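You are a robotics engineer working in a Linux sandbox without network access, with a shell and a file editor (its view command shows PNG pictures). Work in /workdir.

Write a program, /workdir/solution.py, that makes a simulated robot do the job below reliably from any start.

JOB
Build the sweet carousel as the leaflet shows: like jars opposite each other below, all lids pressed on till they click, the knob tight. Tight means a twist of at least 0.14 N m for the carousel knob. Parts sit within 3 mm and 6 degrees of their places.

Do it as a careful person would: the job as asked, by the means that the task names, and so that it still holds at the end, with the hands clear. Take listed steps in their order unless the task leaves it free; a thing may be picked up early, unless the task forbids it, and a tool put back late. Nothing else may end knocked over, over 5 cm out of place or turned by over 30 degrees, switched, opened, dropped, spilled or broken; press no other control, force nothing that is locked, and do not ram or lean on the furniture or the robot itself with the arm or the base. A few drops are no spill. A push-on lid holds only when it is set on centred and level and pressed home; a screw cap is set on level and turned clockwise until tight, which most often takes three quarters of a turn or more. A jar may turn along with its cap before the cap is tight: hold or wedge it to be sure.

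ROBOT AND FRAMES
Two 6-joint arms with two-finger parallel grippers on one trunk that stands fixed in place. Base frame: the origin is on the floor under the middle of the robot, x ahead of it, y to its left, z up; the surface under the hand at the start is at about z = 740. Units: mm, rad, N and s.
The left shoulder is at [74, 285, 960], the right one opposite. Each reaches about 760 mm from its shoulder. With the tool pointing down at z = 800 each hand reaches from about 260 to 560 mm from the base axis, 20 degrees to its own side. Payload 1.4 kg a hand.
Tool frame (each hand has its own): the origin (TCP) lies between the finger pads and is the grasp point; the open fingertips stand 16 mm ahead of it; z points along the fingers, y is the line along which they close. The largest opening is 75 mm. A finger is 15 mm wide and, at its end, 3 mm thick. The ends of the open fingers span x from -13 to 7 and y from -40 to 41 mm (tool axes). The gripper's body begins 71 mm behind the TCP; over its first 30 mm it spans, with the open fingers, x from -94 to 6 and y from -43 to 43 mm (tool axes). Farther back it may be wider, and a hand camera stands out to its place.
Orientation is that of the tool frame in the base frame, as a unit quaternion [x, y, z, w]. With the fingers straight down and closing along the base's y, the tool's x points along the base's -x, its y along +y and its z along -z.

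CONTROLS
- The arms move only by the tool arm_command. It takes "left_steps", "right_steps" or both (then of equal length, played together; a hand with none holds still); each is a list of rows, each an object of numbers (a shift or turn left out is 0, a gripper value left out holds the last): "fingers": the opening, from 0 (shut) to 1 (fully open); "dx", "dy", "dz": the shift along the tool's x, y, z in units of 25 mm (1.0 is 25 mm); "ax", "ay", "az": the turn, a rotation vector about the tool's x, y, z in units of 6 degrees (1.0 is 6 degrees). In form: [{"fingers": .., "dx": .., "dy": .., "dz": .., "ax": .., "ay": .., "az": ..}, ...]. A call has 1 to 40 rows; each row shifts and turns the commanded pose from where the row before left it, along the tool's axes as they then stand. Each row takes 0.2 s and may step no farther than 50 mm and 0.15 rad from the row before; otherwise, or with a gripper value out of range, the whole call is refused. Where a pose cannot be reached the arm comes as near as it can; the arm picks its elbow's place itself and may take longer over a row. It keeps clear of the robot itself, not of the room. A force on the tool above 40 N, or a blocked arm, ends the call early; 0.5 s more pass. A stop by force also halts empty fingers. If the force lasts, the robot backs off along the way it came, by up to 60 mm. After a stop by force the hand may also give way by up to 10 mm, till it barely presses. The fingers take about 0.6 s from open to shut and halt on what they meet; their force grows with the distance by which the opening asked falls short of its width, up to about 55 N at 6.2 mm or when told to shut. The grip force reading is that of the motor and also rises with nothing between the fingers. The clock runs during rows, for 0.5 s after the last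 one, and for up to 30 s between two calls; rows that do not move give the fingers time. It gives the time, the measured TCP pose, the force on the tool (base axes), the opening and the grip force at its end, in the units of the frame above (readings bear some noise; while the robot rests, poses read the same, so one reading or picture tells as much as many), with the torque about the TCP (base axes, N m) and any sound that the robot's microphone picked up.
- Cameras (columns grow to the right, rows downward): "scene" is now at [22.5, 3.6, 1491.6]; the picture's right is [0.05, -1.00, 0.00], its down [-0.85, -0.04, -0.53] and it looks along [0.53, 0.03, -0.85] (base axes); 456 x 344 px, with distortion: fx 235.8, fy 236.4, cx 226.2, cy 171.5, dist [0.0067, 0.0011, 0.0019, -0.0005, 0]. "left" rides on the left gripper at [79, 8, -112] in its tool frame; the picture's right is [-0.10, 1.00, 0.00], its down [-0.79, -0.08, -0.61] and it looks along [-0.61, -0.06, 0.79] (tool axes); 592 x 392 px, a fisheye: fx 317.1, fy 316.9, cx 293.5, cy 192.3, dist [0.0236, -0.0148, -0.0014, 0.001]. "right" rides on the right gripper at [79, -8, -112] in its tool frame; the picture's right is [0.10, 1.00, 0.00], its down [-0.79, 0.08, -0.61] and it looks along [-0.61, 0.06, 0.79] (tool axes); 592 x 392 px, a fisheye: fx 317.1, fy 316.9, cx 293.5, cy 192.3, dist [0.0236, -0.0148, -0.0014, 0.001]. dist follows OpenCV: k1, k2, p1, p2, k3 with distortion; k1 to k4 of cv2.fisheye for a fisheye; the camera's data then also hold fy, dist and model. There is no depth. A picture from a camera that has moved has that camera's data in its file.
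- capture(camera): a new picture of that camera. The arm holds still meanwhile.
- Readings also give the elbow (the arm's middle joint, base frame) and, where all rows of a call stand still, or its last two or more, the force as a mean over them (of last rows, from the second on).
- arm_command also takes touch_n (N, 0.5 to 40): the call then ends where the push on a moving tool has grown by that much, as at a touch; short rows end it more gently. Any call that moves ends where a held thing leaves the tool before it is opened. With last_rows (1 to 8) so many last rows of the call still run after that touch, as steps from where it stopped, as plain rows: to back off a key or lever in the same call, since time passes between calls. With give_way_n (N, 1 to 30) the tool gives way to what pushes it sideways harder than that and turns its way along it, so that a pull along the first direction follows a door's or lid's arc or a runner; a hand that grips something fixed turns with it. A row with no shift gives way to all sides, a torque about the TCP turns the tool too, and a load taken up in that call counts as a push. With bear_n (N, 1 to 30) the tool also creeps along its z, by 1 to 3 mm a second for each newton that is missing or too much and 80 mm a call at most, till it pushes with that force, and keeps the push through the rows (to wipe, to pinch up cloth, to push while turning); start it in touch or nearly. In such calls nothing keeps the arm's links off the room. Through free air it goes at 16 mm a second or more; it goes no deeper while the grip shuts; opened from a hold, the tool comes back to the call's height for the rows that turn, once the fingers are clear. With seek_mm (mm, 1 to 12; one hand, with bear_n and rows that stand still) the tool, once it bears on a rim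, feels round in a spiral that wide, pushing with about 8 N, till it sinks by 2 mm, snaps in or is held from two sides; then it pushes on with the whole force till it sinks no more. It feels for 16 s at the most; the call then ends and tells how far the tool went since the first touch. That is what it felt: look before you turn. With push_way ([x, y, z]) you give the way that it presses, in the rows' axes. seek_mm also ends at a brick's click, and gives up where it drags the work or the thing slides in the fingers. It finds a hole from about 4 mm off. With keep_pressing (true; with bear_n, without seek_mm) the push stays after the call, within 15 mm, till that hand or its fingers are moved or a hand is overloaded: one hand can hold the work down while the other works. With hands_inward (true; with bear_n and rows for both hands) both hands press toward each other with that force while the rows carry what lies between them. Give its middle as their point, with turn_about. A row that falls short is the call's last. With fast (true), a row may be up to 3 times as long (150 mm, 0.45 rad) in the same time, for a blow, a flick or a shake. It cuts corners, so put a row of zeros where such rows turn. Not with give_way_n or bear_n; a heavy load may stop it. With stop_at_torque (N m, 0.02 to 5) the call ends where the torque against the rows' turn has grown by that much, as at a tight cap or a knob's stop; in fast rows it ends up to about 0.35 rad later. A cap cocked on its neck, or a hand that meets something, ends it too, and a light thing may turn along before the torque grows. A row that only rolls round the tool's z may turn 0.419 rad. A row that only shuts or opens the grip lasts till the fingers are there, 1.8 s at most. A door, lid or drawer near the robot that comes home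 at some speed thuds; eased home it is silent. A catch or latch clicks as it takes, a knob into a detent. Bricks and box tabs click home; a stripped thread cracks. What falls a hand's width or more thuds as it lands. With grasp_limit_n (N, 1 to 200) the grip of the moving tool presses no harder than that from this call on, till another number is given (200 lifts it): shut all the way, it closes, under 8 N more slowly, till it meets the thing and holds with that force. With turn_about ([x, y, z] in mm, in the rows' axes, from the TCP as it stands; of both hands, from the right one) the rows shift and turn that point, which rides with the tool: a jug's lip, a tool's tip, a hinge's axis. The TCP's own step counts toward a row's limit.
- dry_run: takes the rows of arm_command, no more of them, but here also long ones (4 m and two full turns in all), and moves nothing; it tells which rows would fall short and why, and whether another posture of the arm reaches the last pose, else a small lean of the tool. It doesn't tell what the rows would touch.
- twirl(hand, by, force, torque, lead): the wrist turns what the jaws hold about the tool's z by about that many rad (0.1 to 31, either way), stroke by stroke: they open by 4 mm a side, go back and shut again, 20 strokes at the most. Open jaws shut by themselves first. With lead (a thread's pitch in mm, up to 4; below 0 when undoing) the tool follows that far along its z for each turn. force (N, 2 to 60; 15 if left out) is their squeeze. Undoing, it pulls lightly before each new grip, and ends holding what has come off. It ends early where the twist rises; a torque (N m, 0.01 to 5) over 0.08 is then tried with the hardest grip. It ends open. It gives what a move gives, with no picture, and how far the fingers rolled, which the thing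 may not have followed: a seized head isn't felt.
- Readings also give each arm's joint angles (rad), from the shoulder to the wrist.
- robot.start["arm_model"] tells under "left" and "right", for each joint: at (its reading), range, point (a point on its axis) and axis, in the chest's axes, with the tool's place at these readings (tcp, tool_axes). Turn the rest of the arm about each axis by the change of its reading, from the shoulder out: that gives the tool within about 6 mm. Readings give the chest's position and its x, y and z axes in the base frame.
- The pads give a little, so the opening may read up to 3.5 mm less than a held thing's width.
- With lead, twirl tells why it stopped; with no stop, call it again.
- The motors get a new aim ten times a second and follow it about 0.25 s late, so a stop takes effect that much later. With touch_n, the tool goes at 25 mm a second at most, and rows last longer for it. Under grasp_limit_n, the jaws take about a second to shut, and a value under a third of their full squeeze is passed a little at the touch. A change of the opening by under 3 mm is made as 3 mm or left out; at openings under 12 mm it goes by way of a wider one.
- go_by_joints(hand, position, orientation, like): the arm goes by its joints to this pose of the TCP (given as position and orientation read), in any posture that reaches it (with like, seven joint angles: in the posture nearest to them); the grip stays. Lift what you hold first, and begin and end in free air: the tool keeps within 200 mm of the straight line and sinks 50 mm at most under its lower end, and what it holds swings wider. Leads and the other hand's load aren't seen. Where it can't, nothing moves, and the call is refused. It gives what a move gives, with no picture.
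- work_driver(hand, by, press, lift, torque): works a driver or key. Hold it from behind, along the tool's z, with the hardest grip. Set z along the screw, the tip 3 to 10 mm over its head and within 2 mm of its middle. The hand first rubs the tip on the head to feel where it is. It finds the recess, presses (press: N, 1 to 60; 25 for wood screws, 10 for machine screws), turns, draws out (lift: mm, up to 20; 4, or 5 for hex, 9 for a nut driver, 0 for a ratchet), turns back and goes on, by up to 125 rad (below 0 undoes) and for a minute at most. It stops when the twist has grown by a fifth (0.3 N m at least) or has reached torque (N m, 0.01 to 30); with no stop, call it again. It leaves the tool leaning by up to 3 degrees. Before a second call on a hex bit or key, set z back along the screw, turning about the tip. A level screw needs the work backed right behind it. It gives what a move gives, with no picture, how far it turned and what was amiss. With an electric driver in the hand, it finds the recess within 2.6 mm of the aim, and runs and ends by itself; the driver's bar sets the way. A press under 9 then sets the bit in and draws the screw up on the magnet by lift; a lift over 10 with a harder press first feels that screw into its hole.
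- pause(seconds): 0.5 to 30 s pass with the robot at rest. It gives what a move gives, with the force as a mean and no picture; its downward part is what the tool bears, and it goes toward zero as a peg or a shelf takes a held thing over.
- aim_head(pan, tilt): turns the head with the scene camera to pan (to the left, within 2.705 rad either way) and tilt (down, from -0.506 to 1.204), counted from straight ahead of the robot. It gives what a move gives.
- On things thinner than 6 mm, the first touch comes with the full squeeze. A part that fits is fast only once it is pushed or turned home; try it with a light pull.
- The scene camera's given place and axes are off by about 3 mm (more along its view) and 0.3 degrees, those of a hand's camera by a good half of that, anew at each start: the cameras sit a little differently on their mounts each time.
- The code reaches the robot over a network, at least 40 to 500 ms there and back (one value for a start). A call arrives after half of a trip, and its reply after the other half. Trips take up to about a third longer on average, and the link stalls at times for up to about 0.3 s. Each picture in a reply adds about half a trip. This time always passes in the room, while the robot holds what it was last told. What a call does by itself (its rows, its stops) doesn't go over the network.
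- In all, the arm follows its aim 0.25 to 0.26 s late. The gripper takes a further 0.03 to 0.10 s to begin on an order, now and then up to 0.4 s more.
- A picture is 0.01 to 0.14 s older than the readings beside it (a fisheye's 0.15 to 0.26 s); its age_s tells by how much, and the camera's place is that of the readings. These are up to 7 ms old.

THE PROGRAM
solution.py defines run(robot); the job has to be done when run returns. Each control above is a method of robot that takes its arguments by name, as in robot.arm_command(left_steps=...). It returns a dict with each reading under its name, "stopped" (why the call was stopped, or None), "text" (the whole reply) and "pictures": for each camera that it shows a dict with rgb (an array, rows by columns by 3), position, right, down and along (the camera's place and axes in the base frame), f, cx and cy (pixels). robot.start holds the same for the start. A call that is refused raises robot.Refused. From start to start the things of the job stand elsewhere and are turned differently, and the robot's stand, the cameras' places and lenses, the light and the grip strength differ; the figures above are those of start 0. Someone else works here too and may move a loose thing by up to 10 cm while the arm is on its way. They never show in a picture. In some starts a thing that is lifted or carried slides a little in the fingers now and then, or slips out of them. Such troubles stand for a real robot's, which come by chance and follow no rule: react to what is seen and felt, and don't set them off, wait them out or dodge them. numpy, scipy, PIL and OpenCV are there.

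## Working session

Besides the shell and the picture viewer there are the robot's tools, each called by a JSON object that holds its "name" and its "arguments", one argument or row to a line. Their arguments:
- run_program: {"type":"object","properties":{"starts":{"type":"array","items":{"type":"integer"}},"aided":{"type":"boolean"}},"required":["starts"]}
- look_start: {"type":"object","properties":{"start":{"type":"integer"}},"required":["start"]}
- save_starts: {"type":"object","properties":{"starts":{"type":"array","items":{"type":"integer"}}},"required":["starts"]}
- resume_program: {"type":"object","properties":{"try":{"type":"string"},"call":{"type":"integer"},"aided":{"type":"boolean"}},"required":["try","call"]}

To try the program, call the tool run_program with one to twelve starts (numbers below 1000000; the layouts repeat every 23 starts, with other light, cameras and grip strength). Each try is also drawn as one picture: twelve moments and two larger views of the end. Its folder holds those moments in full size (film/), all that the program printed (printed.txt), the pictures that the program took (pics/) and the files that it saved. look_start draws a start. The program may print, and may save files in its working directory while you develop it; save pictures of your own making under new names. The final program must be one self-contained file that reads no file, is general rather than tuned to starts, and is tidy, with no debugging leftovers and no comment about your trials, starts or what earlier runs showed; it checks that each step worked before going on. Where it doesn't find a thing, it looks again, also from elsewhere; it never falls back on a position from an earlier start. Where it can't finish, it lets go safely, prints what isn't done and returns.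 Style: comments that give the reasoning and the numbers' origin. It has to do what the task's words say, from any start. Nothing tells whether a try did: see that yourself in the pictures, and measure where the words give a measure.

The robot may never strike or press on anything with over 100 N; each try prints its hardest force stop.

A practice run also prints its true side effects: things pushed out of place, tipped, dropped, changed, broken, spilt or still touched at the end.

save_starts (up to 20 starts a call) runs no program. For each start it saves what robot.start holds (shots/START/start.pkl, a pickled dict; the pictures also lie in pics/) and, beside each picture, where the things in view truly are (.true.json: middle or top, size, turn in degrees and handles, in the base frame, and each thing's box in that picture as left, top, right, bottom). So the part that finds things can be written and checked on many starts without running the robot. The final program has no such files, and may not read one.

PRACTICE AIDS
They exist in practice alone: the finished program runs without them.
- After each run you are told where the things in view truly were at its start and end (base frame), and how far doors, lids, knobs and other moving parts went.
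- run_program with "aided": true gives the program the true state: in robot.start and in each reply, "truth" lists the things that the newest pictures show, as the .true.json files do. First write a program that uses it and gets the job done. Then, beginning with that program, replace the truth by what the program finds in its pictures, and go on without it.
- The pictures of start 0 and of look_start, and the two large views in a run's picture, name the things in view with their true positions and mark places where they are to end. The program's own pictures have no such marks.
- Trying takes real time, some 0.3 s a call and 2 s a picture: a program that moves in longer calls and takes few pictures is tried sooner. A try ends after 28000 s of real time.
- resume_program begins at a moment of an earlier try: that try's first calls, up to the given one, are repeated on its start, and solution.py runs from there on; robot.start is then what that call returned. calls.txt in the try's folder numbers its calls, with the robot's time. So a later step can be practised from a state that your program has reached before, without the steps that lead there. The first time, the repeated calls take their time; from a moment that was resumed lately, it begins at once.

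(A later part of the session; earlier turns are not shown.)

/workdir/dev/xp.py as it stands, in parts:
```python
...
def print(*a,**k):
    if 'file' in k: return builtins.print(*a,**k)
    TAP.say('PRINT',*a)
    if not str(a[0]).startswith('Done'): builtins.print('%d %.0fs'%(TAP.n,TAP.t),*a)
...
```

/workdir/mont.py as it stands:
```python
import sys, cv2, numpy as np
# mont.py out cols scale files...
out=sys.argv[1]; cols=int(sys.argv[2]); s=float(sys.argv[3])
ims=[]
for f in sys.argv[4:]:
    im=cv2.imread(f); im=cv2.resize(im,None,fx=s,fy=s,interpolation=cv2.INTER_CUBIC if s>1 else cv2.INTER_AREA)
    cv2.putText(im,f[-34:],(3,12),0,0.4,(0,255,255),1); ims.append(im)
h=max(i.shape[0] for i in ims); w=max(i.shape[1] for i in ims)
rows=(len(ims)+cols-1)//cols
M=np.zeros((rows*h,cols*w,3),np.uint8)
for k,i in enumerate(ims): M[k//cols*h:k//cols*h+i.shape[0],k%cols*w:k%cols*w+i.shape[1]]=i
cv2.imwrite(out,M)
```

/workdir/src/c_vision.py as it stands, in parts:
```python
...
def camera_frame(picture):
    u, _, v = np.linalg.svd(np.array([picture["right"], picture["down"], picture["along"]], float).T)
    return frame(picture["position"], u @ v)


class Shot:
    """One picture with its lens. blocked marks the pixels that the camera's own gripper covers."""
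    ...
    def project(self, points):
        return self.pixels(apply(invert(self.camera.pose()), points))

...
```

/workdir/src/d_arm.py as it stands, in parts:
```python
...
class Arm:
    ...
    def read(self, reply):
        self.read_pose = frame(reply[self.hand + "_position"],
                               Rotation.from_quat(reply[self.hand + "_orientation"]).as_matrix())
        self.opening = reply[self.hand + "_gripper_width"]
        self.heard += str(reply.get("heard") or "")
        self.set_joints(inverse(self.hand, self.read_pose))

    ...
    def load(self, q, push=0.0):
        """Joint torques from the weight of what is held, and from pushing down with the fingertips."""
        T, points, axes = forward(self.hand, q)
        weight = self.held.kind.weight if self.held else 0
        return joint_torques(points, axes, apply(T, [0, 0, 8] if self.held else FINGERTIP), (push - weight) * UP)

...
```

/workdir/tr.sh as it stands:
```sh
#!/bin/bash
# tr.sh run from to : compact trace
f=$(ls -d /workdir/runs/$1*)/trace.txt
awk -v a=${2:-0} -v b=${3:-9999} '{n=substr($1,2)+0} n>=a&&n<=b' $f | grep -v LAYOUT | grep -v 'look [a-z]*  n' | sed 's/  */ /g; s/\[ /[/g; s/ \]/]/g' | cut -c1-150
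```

{"name": "run_program", "arguments": {
  "starts": [1,2,3,4,6,7],
  "aided": true
}}

```text
start 1: the program ran to its end; ended at 1469 s after 578 calls; force stops 0; side effects: none; picture: runs/028_start1/film.png
truly, at the start (base frame, mm): carousel foot middle [455.0, 7.0, 850.0], turned -95.0 degrees; nylon washer middle [295.0, -109.0, 744.0], turned -68.0 degrees; large carousel tier middle [393.0, 415.0, 755.0], turned 43.0 degrees; lemon drop jar middle [468.0, -126.0, 774.0], turned -102.0 degrees; grape drop jar middle [508.0, -234.0, 774.0], turned -65.0 degrees; lemon drop jar middle [474.0, -326.0, 774.0], turned -92.0 degrees; grape drop jar middle [503.0, -420.0, 774.0], turned -88.0 degrees; small carousel tier middle [260.0, 171.0, 770.0], turned -89.0 degrees; mint drop jar middle [359.0, -117.0, 768.0], turned 169.0 degrees; mint drop jar middle [332.0, -476.0, 768.0], turned -106.0 degrees; mint drop jar middle [395.0, -242.0, 768.0], turned -63.0 degrees; spindle sleeve middle [437.0, 209.0, 777.0], turned -53.0 degrees; large jar lid middle [293.0, -211.0, 747.0], turned -4.0 degrees; large jar lid middle [277.0, 17.0, 747.0], turned 21.0 degrees; large jar lid middle [386.0, -349.0, 747.0], turned 34.0 degrees; large jar lid middle [225.0, -294.0, 747.0], turned -180.0 degrees
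truly, at the end (base frame, mm): large carousel tier middle [456.0, 6.0, 798.0], turned 0.0 degrees; lemon drop jar middle [502.0, 51.0, 820.0], turned 87.0 degrees; grape drop jar middle [411.0, 53.0, 820.0], turned -10.0 degrees; lemon drop jar middle [412.0, -39.0, 820.0], turned -38.0 degrees; small carousel tier middle [456.0, 6.0, 918.0], turned 64.0 degrees; mint drop jar middle [506.0, 22.0, 919.0], turned -75.0 degrees; mint drop jar middle [417.0, 42.0, 919.0], turned -156.0 degrees; mint drop jar middle [446.0, -45.0, 919.0], turned 51.0 degrees; large jar lid middle [411.0, 53.0, 853.0], turned -140.0 degrees; large jar lid middle [412.0, -39.0, 853.0], turned 63.0 degrees; small jar lid middle [446.0, -45.0, 947.0], turned 177.0 degrees; small jar lid middle [417.0, 42.0, 946.0], turned 119.0 degrees; small jar lid middle [506.0, 22.0, 947.0], turned 49.0 degrees; carousel knob middle [455.0, 7.0, 965.0], turned -15.0 degrees
317 728s Once more, as the knob doesn't show in the hand.
321 732s Once more, as the knob doesn't show in the hand.
505 1295s Trying again, as the right arm can't reach that far.
577 1469s end

start 2: the program ran to its end; ended at 482 s after 205 calls; force stops 0; side effects: none; picture: runs/028_start2/film.png
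truly, at the start (base frame, mm): carousel foot middle [398.0, 98.0, 850.0], turned -91.0 degrees; nylon washer middle [515.0, 207.0, 744.0], turned 112.0 degrees; large carousel tier middle [390.0, 435.0, 755.0], turned -87.0 degrees; lemon drop jar middle [507.0, -40.0, 774.0], turned -126.0 degrees; grape drop jar middle [448.0, -137.0, 774.0], turned -86.0 degrees; lemon drop jar middle [333.0, -33.0, 774.0], turned 157.0 degrees; grape drop jar middle [469.0, -364.0, 774.0], turned -11.0 degrees; small carousel tier middle [275.0, 268.0, 770.0], turned -90.0 degrees; mint drop jar middle [300.0, -362.0, 768.0], turned 17.0 degrees; mint drop jar middle [353.0, -131.0, 768.0], turned -177.0 degrees; mint drop jar middle [424.0, -250.0, 768.0], turned 121.0 degrees; spindle sleeve middle [426.0, 240.0, 777.0], turned -176.0 degrees; large jar lid middle [271.0, 92.0, 747.0], turned -35.0 degrees; large jar lid middle [251.0, -234.0, 747.0], turned -151.0 degrees; large jar lid middle [506.0, -275.0, 747.0], turned 57.0 degrees; large jar lid middle [332.0, -236.0, 747.0], turned -129.0 degrees
truly, at the end (base frame, mm): carousel foot middle [398.0, 98.0, 850.0], turned -91.0 degrees; nylon washer middle [398.0, 98.0, 779.0], turned 148.0 degrees; large carousel tier middle [390.0, 435.0, 755.0], turned -87.0 degrees; lemon drop jar middle [507.0, -40.0, 774.0], turned -126.0 degrees; grape drop jar middle [448.0, -137.0, 774.0], turned -86.0 degrees; lemon drop jar middle [333.0, -33.0, 774.0], turned 157.0 degrees; grape drop jar middle [469.0, -364.0, 774.0], turned -11.0 degrees; small carousel tier middle [275.0, 268.0, 770.0], turned -90.0 degrees; mint drop jar middle [300.0, -362.0, 768.0], turned 17.0 degrees; mint drop jar middle [353.0, -131.0,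 768.0], turned -177.0 degrees; mint drop jar middle [424.0, -250.0, 768.0], turned 121.0 degrees; spindle sleeve middle [426.0, 240.0, 777.0], turned -176.0 degrees; large jar lid middle [271.0, 92.0, 747.0], turned -35.0 degrees; large jar lid middle [251.0, -234.0, 747.0], turned -151.0 degrees; large jar lid middle [506.0, -275.0, 747.0], turned 57.0 degrees; large jar lid middle [332.0, -236.0, 747.0], turned -129.0 degrees
21 75s Trying again, as the hand stopped 8 mm short of the white lid.
29 90s Trying again, as the hand stopped 7 mm short of the white lid.
30 100s Trying again, as the left arm was stopped: stopped in row 23 (left hand): the arm was blocked; the commanded pose is now the measured one.
46 147s Trying again, as the hand stopped 11 mm short of the washer.
85 239s Trying again, as the hand stopped 7 mm short of the large tier.
92 254s Trying again, as the hand stopped 7 mm short of the large tier.
99 268s Trying again, as the hand stopped 8 mm short of the large tier.
106 282s Trying again, as the hand stopped 18 mm short of the large tier.
113 296s Trying again, as the hand stopped 13 mm short of the large tier.
120 310s Trying again, as the hand stopped 18 mm short of the large tier.
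127 324s Trying again, as the hand stopped 13 mm short of the large tier.
134 338s Trying again, as the hand stopped 13 mm short of the large tier.
141 352s Trying again, as the hand stopped 18 mm short of the large tier.
148 365s Trying again, as the hand stopped 12 mm short of the large tier.
155 379s Trying again, as the hand stopped 15 mm short of the large tier.
162 392s Trying again, as the hand stopped 17 mm short of the large tier.
169 406s Trying again, as the hand stopped 14 mm short of the large tier.
176 420s Trying again, as the hand stopped 14 mm short of the large tier.
183 434s Trying again, as the hand stopped 11 mm short of the large tier.
190 448s Trying again, as the hand stopped 12 mm short of the large tier.
197 463s Trying again, as the hand stopped 17 mm short of the large tier.
204 477s GIVING UP the hand stopped 13 mm short of the large tier
205 482s end

start 3: the program ran to its end; ended at 603 s after 287 calls; force stops 0; side effects: none; picture: runs/028_start3/film.png
truly, at the start (base frame, mm): carousel foot middle [510.0, 93.0, 850.0], turned -88.0 degrees; nylon washer middle [306.0, 11.0, 744.0], turned -45.0 degrees; large carousel tier middle [418.0, 506.0, 755.0], turned 83.0 degrees; lemon drop jar middle [503.0, -133.0, 774.0], turned 49.0 degrees; grape drop jar middle [595.0, -141.0, 774.0], turned -25.0 degrees; lemon drop jar middle [598.0, -240.0, 774.0], turned -69.0 degrees; grape drop jar middle [486.0, -358.0, 774.0], turned -95.0 degrees; small carousel tier middle [400.0, 280.0, 770.0], turned -84.0 degrees; mint drop jar middle [539.0, -48.0, 768.0], turned -94.0 degrees; mint drop jar middle [410.0, -219.0, 768.0], turned -158.0 degrees; mint drop jar middle [501.0, -255.0, 768.0], turned -138.0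 degrees; spindle sleeve middle [676.0, 73.0, 777.0], turned -28.0 degrees; large jar lid middle [377.0, 126.0, 747.0], turned 54.0 degrees; large jar lid middle [404.0, -136.0, 747.0], turned 153.0 degrees; large jar lid middle [360.0, -302.0, 747.0], turned -67.0 degrees; large jar lid middle [309.0, -140.0, 747.0], turned 62.0 degrees
truly, at the end (base frame, mm): carousel foot middle [510.0, 93.0, 850.0], turned -89.0 degrees; large carousel tier middle [510.0, 93.0, 798.0], turned 56.0 degrees; lemon drop jar middle [498.0, 156.0, 819.0], turned 77.0 degrees; grape drop jar middle [447.0, 81.0, 820.0], turned 26.0 degrees; lemon drop jar middle [641.0, -151.0, 774.0], turned -111.0 degrees; grape drop jar middle [573.0, 108.0, 821.0], turned 99.0 degrees; small carousel tier middle [400.0, 280.0, 770.0], turned -84.0 degrees; mint drop jar middle [539.0, -48.0, 768.0], turned -94.0 degrees; mint drop jar middle [391.0, -228.0, 768.0], turned -143.0 degrees; mint drop jar middle [501.0, -255.0, 768.0], turned -138.0 degrees; spindle sleeve middle [676.0, 73.0, 777.0], turned -28.0 degrees; large jar lid middle [377.0, 126.0, 747.0], turned 54.0 degrees; large jar lid middle [642.0, -150.0, 809.0], turned 161.0 degrees; large jar lid middle [360.0, -302.0, 747.0], turned -67.0 degrees; large jar lid middle [309.0, -140.0, 747.0], turned 62.0 degrees; small jar lid middle [333.0, -63.0, 747.0], turned -159.0 degrees
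177 387s Trying again, as the white lid did not click at 26 N.
187 402s Trying again, as the white lid did not click at 27 N.
214 459s Once more, as the white lid catches on its way down.
231 488s Once more, as the white lid catches on its way down.
250 520s Trying again, as the white lid catches on its way down.
265 558s Trying again, as can't see how the large tier is turned.
272 570s Trying again, as can't see how the large tier is turned.
279 583s Trying again, as can't see how the large tier is turned.
286 595s GIVING UP can't see how the large tier is turned
287 603s end

start 4: the program ran to its end; ended at 1549 s after 650 calls; force stops 0; side effects: none; picture: runs/028_start4/film.png
truly, at the start (base frame, mm): carousel foot middle [493.0, 33.0, 850.0], turned -83.0 degrees; nylon washer middle [296.0, 106.0, 744.0], turned -81.0 degrees; large carousel tier middle [383.0, 448.0, 755.0], turned 173.0 degrees; lemon drop jar middle [466.0, -118.0, 774.0], turned -90.0 degrees; grape drop jar middle [626.0, 32.0, 774.0], turned 99.0 degrees; lemon drop jar middle [375.0, -158.0, 774.0], turned 129.0 degrees; grape drop jar middle [538.0, -306.0, 774.0], turned -62.0 degrees; small carousel tier middle [336.0, 226.0, 770.0], turned -91.0 degrees; mint drop jar middle [543.0, -141.0, 768.0], turned -23.0 degrees; mint drop jar middle [460.0, -209.0, 768.0], turned -101.0 degrees; mint drop jar middle [418.0, -433.0, 768.0], turned -130.0 degrees; spindle sleeve middle [486.0, 182.0, 777.0], turned -131.0 degrees; large jar lid middle [239.0, -146.0, 747.0], turned 161.0 degrees; large jar lid middle [276.0, -234.0, 747.0], turned -167.0 degrees; large jar lid middle [500.0, -407.0, 747.0], turned -166.0 degrees; large jar lid middle [277.0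, -308.0, 747.0], turned 44.0 degrees
truly, at the end (base frame, mm): carousel foot middle [493.0, 33.0, 850.0], turned -84.0 degrees; large carousel tier middle [494.0, 33.0, 798.0], turned 161.0 degrees; lemon drop jar middle [552.0, 62.0, 820.0], turned 71.0 degrees; grape drop jar middle [465.0, 91.0, 820.0], turned 141.0 degrees; lemon drop jar middle [437.0, 4.0, 820.0], turned -158.0 degrees; grape drop jar middle [521.0, -24.0, 820.0], turned -1.0 degrees; small carousel tier middle [494.0, 33.0, 918.0], turned -96.0 degrees; mint drop jar middle [454.0, -1.0, 919.0], turned 80.0 degrees; mint drop jar middle [543.0, 16.0, 919.0], turned 106.0 degrees; mint drop jar middle [486.0, 85.0, 919.0], turned -126.0 degrees; spindle sleeve middle [493.0, 33.0, 850.0], turned -164.0 degrees; large jar lid middle [437.0, 4.0, 853.0], turned 104.0 degrees; large jar lid middle [552.0, 61.0, 854.0], turned 39.0 degrees; large jar lid middle [465.0, 90.0, 854.0], turned -35.0 degrees; small jar lid middle [543.0, 16.0, 946.0], turned 109.0 degrees; small jar lid middle [486.0, 85.0, 947.0], turned -114.0 degrees
235 536s Trying again, as the hand stopped 7 mm short of the grape jar.
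448 1138s Trying again, as the hand stopped 12 mm short of the mint jar.
455 1149s Trying again, as the hand stopped 11 mm short of the mint jar.
491 1238s Trying again, as the hand stopped 14 mm short of the mint jar.
496 1246s Trying again, as the hand stopped 10 mm short of the mint jar.
501 1254s Trying again, as the hand stopped 10 mm short of the mint jar.
506 1262s Trying again, as the hand stopped 6 mm short of the mint jar.
511 1270s Trying again, as the hand stopped 8 mm short of the mint jar.
516 1278s Trying again, as the hand stopped 8 mm short of the mint jar.
521 1286s Trying again, as the hand stopped 8 mm short of the mint jar.
526 1295s Trying again, as the hand stopped 5 mm short of the mint jar.
531 1303s Trying again, as the hand stopped 7 mm short of the mint jar.
536 1312s Trying again, as the hand stopped 6 mm short of the mint jar.
650 1549s end

start 6: the program ran to its end; ended at 1786 s after 700 calls; force stops 0; side effects: none; picture: runs/028_start6/film.png
truly, at the start (base frame, mm): carousel foot middle [609.0, 93.0, 850.0], turned -88.0 degrees; nylon washer middle [633.0, 321.0, 744.0], turned -161.0 degrees; large carousel tier middle [513.0, 498.0, 755.0], turned 109.0 degrees; lemon drop jar middle [604.0, -44.0, 774.0], turned -155.0 degrees; grape drop jar middle [641.0, -141.0, 774.0], turned -102.0 degrees; lemon drop jar middle [655.0, -241.0, 774.0], turned -78.0 degrees; grape drop jar middle [662.0, -351.0, 774.0], turned -50.0 degrees; small carousel tier middle [416.0, 274.0, 770.0], turned -91.0 degrees; mint drop jar middle [555.0, -296.0, 768.0], turned -21.0 degrees; mint drop jar middle [530.0, -137.0, 768.0], turned -85.0 degrees; mint drop jar middle [546.0, -204.0, 768.0], turned -89.0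 degrees; spindle sleeve middle [456.0, 27.0, 777.0], turned -36.0 degrees; large jar lid middle [426.0, 99.0, 747.0], turned -74.0 degrees; large jar lid middle [499.0, -60.0, 747.0], turned 110.0 degrees; large jar lid middle [408.0, -304.0, 747.0], turned 142.0 degrees; large jar lid middle [552.0, -407.0, 747.0], turned 128.0 degrees
truly, at the end (base frame, mm): large carousel tier middle [610.0, 93.0, 798.0], turned -62.0 degrees; lemon drop jar middle [591.0, 32.0, 820.0], turned -117.0 degrees; lemon drop jar middle [628.0, 154.0, 820.0], turned -173.0 degrees; grape drop jar middle [550.0, 112.0, 820.0], turned -75.0 degrees; small carousel tier middle [610.0, 93.0, 918.0], turned -28.0 degrees; mint drop jar middle [645.0, 133.0, 920.0], turned -121.0 degrees; mint drop jar middle [626.0, 43.0, 919.0], turned 84.0 degrees; mint drop jar middle [559.0, 106.0, 919.0], turned -47.0 degrees; large jar lid middle [590.0, 32.0, 853.0], turned -4.0 degrees; large jar lid middle [549.0, 111.0, 853.0], turned -109.0 degrees; large jar lid middle [627.0, 154.0, 854.0], turned 40.0 degrees; small jar lid middle [645.0, 132.0, 948.0], turned -74.0 degrees; small jar lid middle [559.0, 106.0, 946.0], turned 3.0 degrees; small jar lid middle [626.0, 43.0, 946.0], turned 77.0 degrees; carousel knob middle [609.0, 93.0, 965.0], turned -139.0 degrees
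463 1193s Trying again, as the hand stopped 5 mm short of the mint jar.
470 1205s Trying again, as the hand stopped 5 mm short of the mint jar.
486 1250s Trying again, as the hand stopped 6 mm short of the mint jar.
623 1591s Trying again, as the hand stopped 5 mm short of the mint jar.
628 1599s Trying again, as the hand stopped 6 mm short of the mint jar.
646 1644s Trying again, as the blue lid did not click at 19 N.
659 1675s Trying again, as the hand stopped 7 mm short of the mint jar.
681 1730s Trying again, as the hand stopped 7 mm short of the mint jar.
700 1786s end

start 7: the program ran to its end; ended at 1435 s after 612 calls; force stops 0; side effects: none; picture: runs/028_start7/film.png
truly, at the start (base frame, mm): carousel foot middle [502.0, 162.0, 850.0], turned -85.0 degrees; nylon washer middle [292.0, 140.0, 744.0], turned 88.0 degrees; large carousel tier middle [418.0, 495.0, 755.0], turned -73.0 degrees; lemon drop jar middle [443.0, 22.0, 774.0], turned -167.0 degrees; grape drop jar middle [458.0, -82.0, 774.0], turned -166.0 degrees; lemon drop jar middle [567.0, -154.0, 774.0], turned -99.0 degrees; grape drop jar middle [533.0, -253.0, 774.0], turned 93.0 degrees; small carousel tier middle [312.0, 290.0, 770.0], turned -87.0 degrees; mint drop jar middle [555.0, 300.0, 768.0], turned -49.0 degrees; mint drop jar middle [264.0, -71.0, 768.0], turned -167.0 degrees; mint drop jar middle [390.0, -197.0, 768.0], turned 68.0 degrees; spindle sleeve middle [373.0, 105.0, 777.0], turned -180.0 degrees; large jar lid middle [538.0, 9.0, 747.0], turned 89.0 degrees; large jar lid middle [531.0, -341.0, 747.0], turned -101.0 degrees; large jar lid middle [342.0, -66.0, 747.0], turned 21.0 degrees; large jar lid middle [249.0, -173.0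, 747.0], turned -145.0 degrees
truly, at the end (base frame, mm): large carousel tier middle [503.0, 162.0, 798.0], turned -149.0 degrees; lemon drop jar middle [519.0, 223.0, 820.0], turned 175.0 degrees; lemon drop jar middle [486.0, 101.0, 820.0], turned -41.0 degrees; grape drop jar middle [442.0, 178.0, 820.0], turned 152.0 degrees; small carousel tier middle [503.0, 163.0, 918.0], turned 96.0 degrees; mint drop jar middle [451.0, 171.0, 919.0], turned 94.0 degrees; mint drop jar middle [523.0, 114.0, 919.0], turned 47.0 degrees; mint drop jar middle [535.0, 204.0, 919.0], turned -55.0 degrees; large jar lid middle [486.0, 101.0, 853.0], turned 170.0 degrees; large jar lid middle [442.0, 178.0, 853.0], turned 133.0 degrees; small jar lid middle [523.0, 114.0, 946.0], turned 53.0 degrees; small jar lid middle [451.0, 171.0, 946.0], turned 83.0 degrees; small jar lid middle [535.0, 204.0, 947.0], turned 106.0 degrees; carousel knob middle [502.0, 162.0, 965.0], turned -17.0 degrees
254 552s Trying again, as the hand stopped 18 mm short of the white lid.
612 1435s end
```

```bash
cd /workdir; ./tr.sh 028_start3 140 215 | grep -v 'look' | cut -c1-130; grep -h 'heard' runs/028_start*/trace.txt | sed 's/.*TEXT//' | sort | uniq -c
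```

```text
[142 320s] in [1. 0.3 -0.9]
[142 320s] lower [0.1 0.2 -1.] hd 0 q3 1.63
[145 323s] fitted gj0 [-1. 0.2 0.1] tilt 0.2 share 1.00 err[-0.8 5.7 0.9] t0
[145 323s] PRINT Done the large jars
[145 323s] CHECKPOINT 3
[145 323s] bring left wl1[404 -130 740] 38 seat[464 144 848]
[145 323s] reach left wl1[404 -130 740] 38 -51
[155 355s] inspect [3.4 0.9 38.4] sd 0.57 tilt 0.6 err[-0.6 5.9 0.4] t0 err[-1. 6.1 0.6] t0
[157 357s] inspect [0.9 -0. 16.3] sd 0.45 tilt 0.4 err[-0.1 6.2 0.3] t0 err[-1.1 6.2 0.6] t0
[164 367s] in [0.5 1.3 2.3]
[164 367s] lower [0.2 0.2 2.3] hd 0 q3 2.05
[167 371s] fitted wl1 [0.5 1.1 -1.] tilt 0.6 share 0.99 err[-0.3 6.1 -0.7] t0
[167 371s] press left 25 wl1[464 145 848]
[169 374s] fitted wl1 [0.1 0.2 -0.8] tilt 0.3 share 0.98 err[-1. 6.3 -0.4] t0
[171 378s] push 6 [-2.9 -0.9 -3.4] [-0.2 -0.2 7.3]
[172 380s] push 18 [-3.4 -1.2 -3.4] [-3.3 2.9 16.8]
[173 382s] push 23 [-4.5 -1.7 -4.1] [-3.3 2.3 19.5]
[174 384s] push 26 [-6.2 -2.5 -5.4] [-3.1 2.4 19.8]
[175 385s] push 0 [0.7 -1.5 1.9] [0.8 -1.2 -0.6]
[176 387s] TEXT heard: snap
[177 387s] spin lt0 1
[177 387s] fitted wl1 [-0.1 0.3 -0.5] tilt 0.6 share 0.94 err[-1.3 6.6 0.1] t0
[177 387s] PRINT Trying again, as the white lid did not click at 26 N.
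[177 387s] press left 25 wl1[463 143 848]
[179 389s] fitted wl1 [-0.1 0.3 -0.8] tilt 0.1 share 0.96 err[-1.2 6.5 -0.2] t0
[181 394s] push 6 [-3.5 1.3 -3.9] [-1.3 0.5 7.9]
[182 395s] push 18 [-5. 0.3 -4.4] [-3.4 1.9 17.5]
[183 397s] push 23 [-7.4 -1.7 -4.9] [-4.8 2.7 20.8]
[184 399s] push 27 [-9.5 -1.5 -6.9] [-1.4 1.8 20.6]
[185 400s] push 0 [-1. -2.4 1.8] [-0.6 -0.4 0.]
[187 402s] spin lt0 1
[187 402s] fitted wl1 [-0.1 0.4 -0.7] tilt 0.6 share 0.96 err[-1.2 6.2 0.] t0
[187 402s] PRINT Trying again, as the white lid did not click at 27 N.
[187 402s] bring right wl1[463 142 848] 44 seat[467 53 848]
[187 402s] reach right wl1[463 142 848] 44 34
[197 427s] spin lt0 43
[197 427s] inspect [-51.6 14.9 24.2] sd 2.58 tilt 3.2 err[-1.1 6.5 1.2] t3 err[0.1 6.8 -1.4] t2
[200 430s] spin lt0 45
[200 430s] inspect [-49.1 -24.1 10.2] sd 1.84 tilt 1.2 err[-0.9 6.6 0.7] t1 err[-1.7 7.6 0.2] t1
[208 445s] wiggle [-0.4 0.1 0.8]
[209 448s] wiggle [0.2 -0.8 1.1]
[210 452s] wiggle [1.7 -1. 1.3]
[211 455s] wiggle [0.7 -0.2 1.5]
[213 458s] lower [5.6 3.6 48.8] hd 1 q3 1.15
[214 459s] PRINT Once more, as the white lid catches on its way down.
     29  heard: snap
```

```bash
cd /workdir; ./tr.sh 028_start2 14 100 | grep -v 'look' | cut -c1-190 | head -40
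```

```text
[18 70s] TEXT left hand out of reach, approached as far as the arm can: row 3 (row 3: the arm would meet the robot's body; short by 5.0 mm and 0.0 rad
[21 75s] PRINT Trying again, as the hand stopped 8 mm short of the white lid.
[21 75s] hand_on wl0[274 91 740] left 15 left 38
[21 75s] bring left wl0[274 91 740] 15 seat[397 294 740]
[21 75s] reach left wl0[274 91 740] 15 -37
[26 86s] TEXT left hand out of reach, approached as far as the arm can: row 3 (row 3: the arm would meet the robot's body; short by 5.0 mm and 0.0 rad
[29 90s] PRINT Trying again, as the hand stopped 7 mm short of the white lid.
[29 90s] hand_on kk0[194 139 740] left -28 left 38
[29 90s] bring left kk0[194 139 740] -28 seat[222 144 740]
[29 90s] reach left kk0[194 139 740] -28 2
[30 100s] TEXT the left forearm leant on something, up to 28 N
[30 100s] TEXT stopped in row 23 (left hand): the arm was blocked; the commanded pose is now the measured one
[30 100s] PRINT Trying again, as the left arm was stopped: stopped in row 23 (left hand): the arm was blocked; the commanded pose is now the measured 
[30 100s] hand_on kk0[194 139 740] left -28 left 38
[30 100s] bring left kk0[194 139 740] -28 seat[222 144 740]
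[30 100s] reach left kk0[194 139 740] -28 2
[31 106s] TEXT the left forearm leant on something, up to 16 N
[32 106s] lose kk0[194 139 740]
[32 106s] bring left ww0[518 206 740] 50 seat[401 97 775]
[32 106s] reach left ww0[518 206 740] 50 -12
[33 115s] TEXT the left forearm leant on something, up to 10 N
[36 120s] lose ww0[518 206 740]
[37 120s] bring left ww0[574 173 740] 50 seat[401 97 775]
[37 120s] reach left ww0[574 173 740] 50 -36
[39 128s] lose ww0[574 173 740]
[39 128s] bring left ww0[518 206 740] 50 seat[402 97 775]
[39 128s] reach left ww0[518 206 740] 50 -12
[46 147s] PRINT Trying again, as the hand stopped 11 mm short of the washer.
[46 147s] bring left ww0[518 206 740] 53 seat[401 100 775]
[46 147s] reach left ww0[518 206 740] 53 -77
[56 172s] inspect [2.4 10.9 216.7] sd 1.04 tilt 2.9 err[0.3 0.8 0.7] t5 err[3.1 -1. 0.5] t0
[59 176s] inspect [5.2 -0.7 192.8] sd 0.98 tilt 0.7 err[1.3 1.4 0.8] t2 err[3.2 -0.8 0.5] t0
[67 194s] wiggle [5.1 0.9 2.3]
[68 197s] wiggle [1.7 1.9 -3.8]
[68 197s] in [-3.8 2. 180.2]
[70 202s] wiggle [3.9 -0.2 -1.5]
[71 206s] wiggle [6.9 -0.5 0.5]
[72 209s] wiggle [0.8 -0.4 -4.1]
[72 209s] in [2.6 -0.3 166.8]
[73 213s] lower [2.7 -2. 73.] hd -0 q3 2.47
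```

```bash
cd /workdir; python - <<'E'
import pickle,numpy as np
L=pickle.load(open('runs/028_start2/log.pkl','rb'))
for i in (29,30,31,33,35,38):
    n,k,r=L[i]; print(i,n,r.get('left_position'),r.get('left_joint angles'),r.get('left_elbow'),r.get('left_force'),len(k.get('left_steps',[])))
E
python mont.py v/a.png 2 0.55 runs/028_start2/o032.jpg runs/028_start2/o034.jpg; ls runs/028_start2/o03*|xargs -n1 basename|tr '\n' ' '
```

```text
29 go_by_joints [252.0, 109.0, 821.0] [0.756, 0.152, 0.0, 2.327, 0.433, 1.578, 0.187] [103.0, 259.0, 1220.9] [-0.6, 1.6, 0.8] 0
30 arm_command [191.5, 141.9, 822.5] [0.532, 0.52, 0.0, 2.086, 1.002, 1.29, 0.595] [190.1, 223.1, 1189.0] [-2.5, 0.8, -0.3] 23
31 arm_command [196.5, 138.7, 805.4] [0.536, 0.567, 0.0, 2.084, 0.935, 1.293, 0.592] [199.1, 216.9, 1183.1] [-4.5, 2.5, 2.1] 5
33 arm_command [400.4, 227.3, 836.3] [0.18, 0.068, 0.0, 2.649, -0.443, 1.531, 0.086] [97.0, 292.9, 1223.1] [0.1, -0.4, 1.2] 22
35 arm_command [521.8, 207.8, 789.9] [0.18, 0.583, 0.0, 2.166, -0.483, 1.539, 0.063] [222.0, 269.9, 1181.1] [-3.0, 0.1, 0.7] 14
38 arm_command [472.1, 248.1, 849.1] [-0.04, 0.3, 0.0, 2.25, -0.162, 1.054, -0.374] [158.0, 304.1, 1211.9] [1.6, -1.1, -1.6] 9
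o032.jpg o034.jpg o036.jpg o037.jpg o039.jpg 
```

View /workdir/v/a.png

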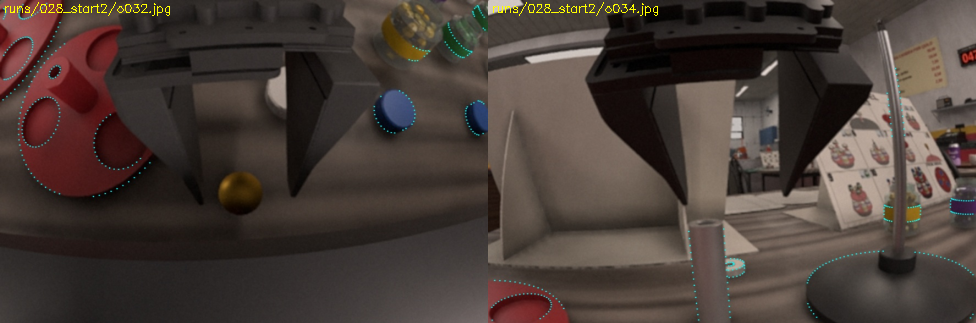

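```bash
cd /workdir; cat > /tmp/c5.py <<'E'
import pickle,glob
exec(''.join(open(f).read() for f in sorted(glob.glob('/workdir/src/*.py'))))
np.set_printoptions(suppress=True,precision=1,linewidth=200)
L=pickle.load(open('runs/028_start2/log.pkl','rb'))
class C:
    def __init__(s,T): s.T=T
    def pose(s): return s.T
out=[]
for i,cam in ((32,'left'),(3,'scene')):
    p=L[i][2]['pictures'][cam]; sh=Shot(p,C(camera_frame(p))); im=sh.image[...,::-1].astype(np.uint8).copy(); print(p['position'])
    im=cv2.convertScaleAbs(im,alpha=2.0)
    for z,col in ((893,(0,0,255)),(860,(0,255,0)),(830,(255,128,0)),(800,(0,255,255))):
        x=22+.207*(1491-z)
        for u in sh.project(np.array([(x,y,z) for y in range(-420,421,8)],float)):
            if abs(u).max()<2000: cv2.circle(im,tuple(u.round().astype(int).tolist()),1,col,-1)
    out.append(cv2.resize(im,(592,392)))
cv2.imwrite('v/a.png',np.hstack(out))
E
python /tmp/c5.py
```

```text
[184.2 140.5 943.1]
[  17.     6.2 1486.3]
```

View /workdir/v/a.png

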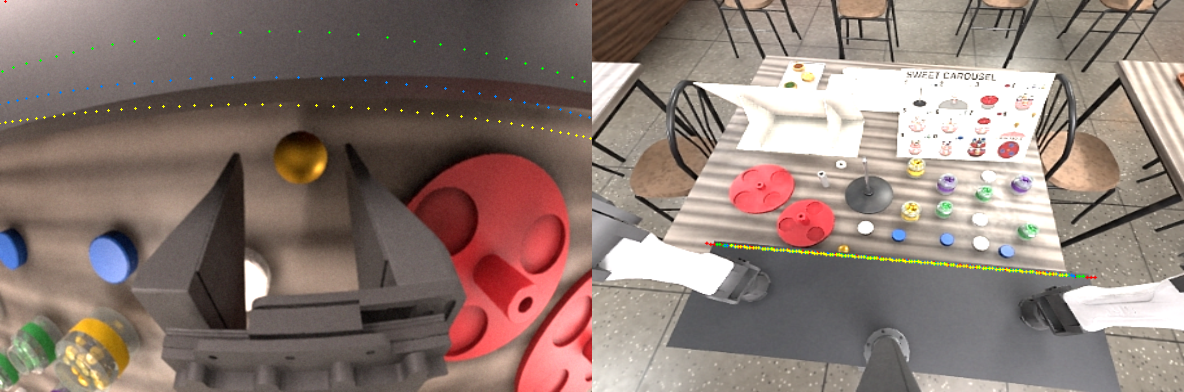

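```bash
cd /workdir; ls; wc -l src/*.py; cat build.sh; cat tr.sh
```

```text
__pycache__
build.sh
crop2.py
crops.py
dev
lay.py
mont.py
pics
runs
shots
solution.py
src
start0
stats.py
tr.sh
up.py
v
   162 src/a_base.py
   239 src/b_parts.py
   205 src/c_vision.py
   234 src/d_arm.py
   264 src/e_world.py
   197 src/f_plan.py
   327 src/g_hands.py
   408 src/h_job.py
  2036 total
#!/bin/bash
# build.sh [tail]: joins the modules; with a tail, the development harness is added
cd /workdir; cat src/*.py > solution.py
if [ -n "$1" ]; then cat dev/tap.py dev/xp.py dev/$1.py >> solution.py; fi
python -m py_compile solution.py && wc -l solution.py
#!/bin/bash
# tr.sh run from to : compact trace
f=$(ls -d /workdir/runs/$1*)/trace.txt
awk -v a=${2:-0} -v b=${3:-9999} '{n=substr($1,2)+0} n>=a&&n<=b' $f | grep -v LAYOUT | grep -v 'look [a-z]*  n' | sed 's/  */ /g; s/\[ /[/g; s/ \]/]/g' | cut -c1-150
```

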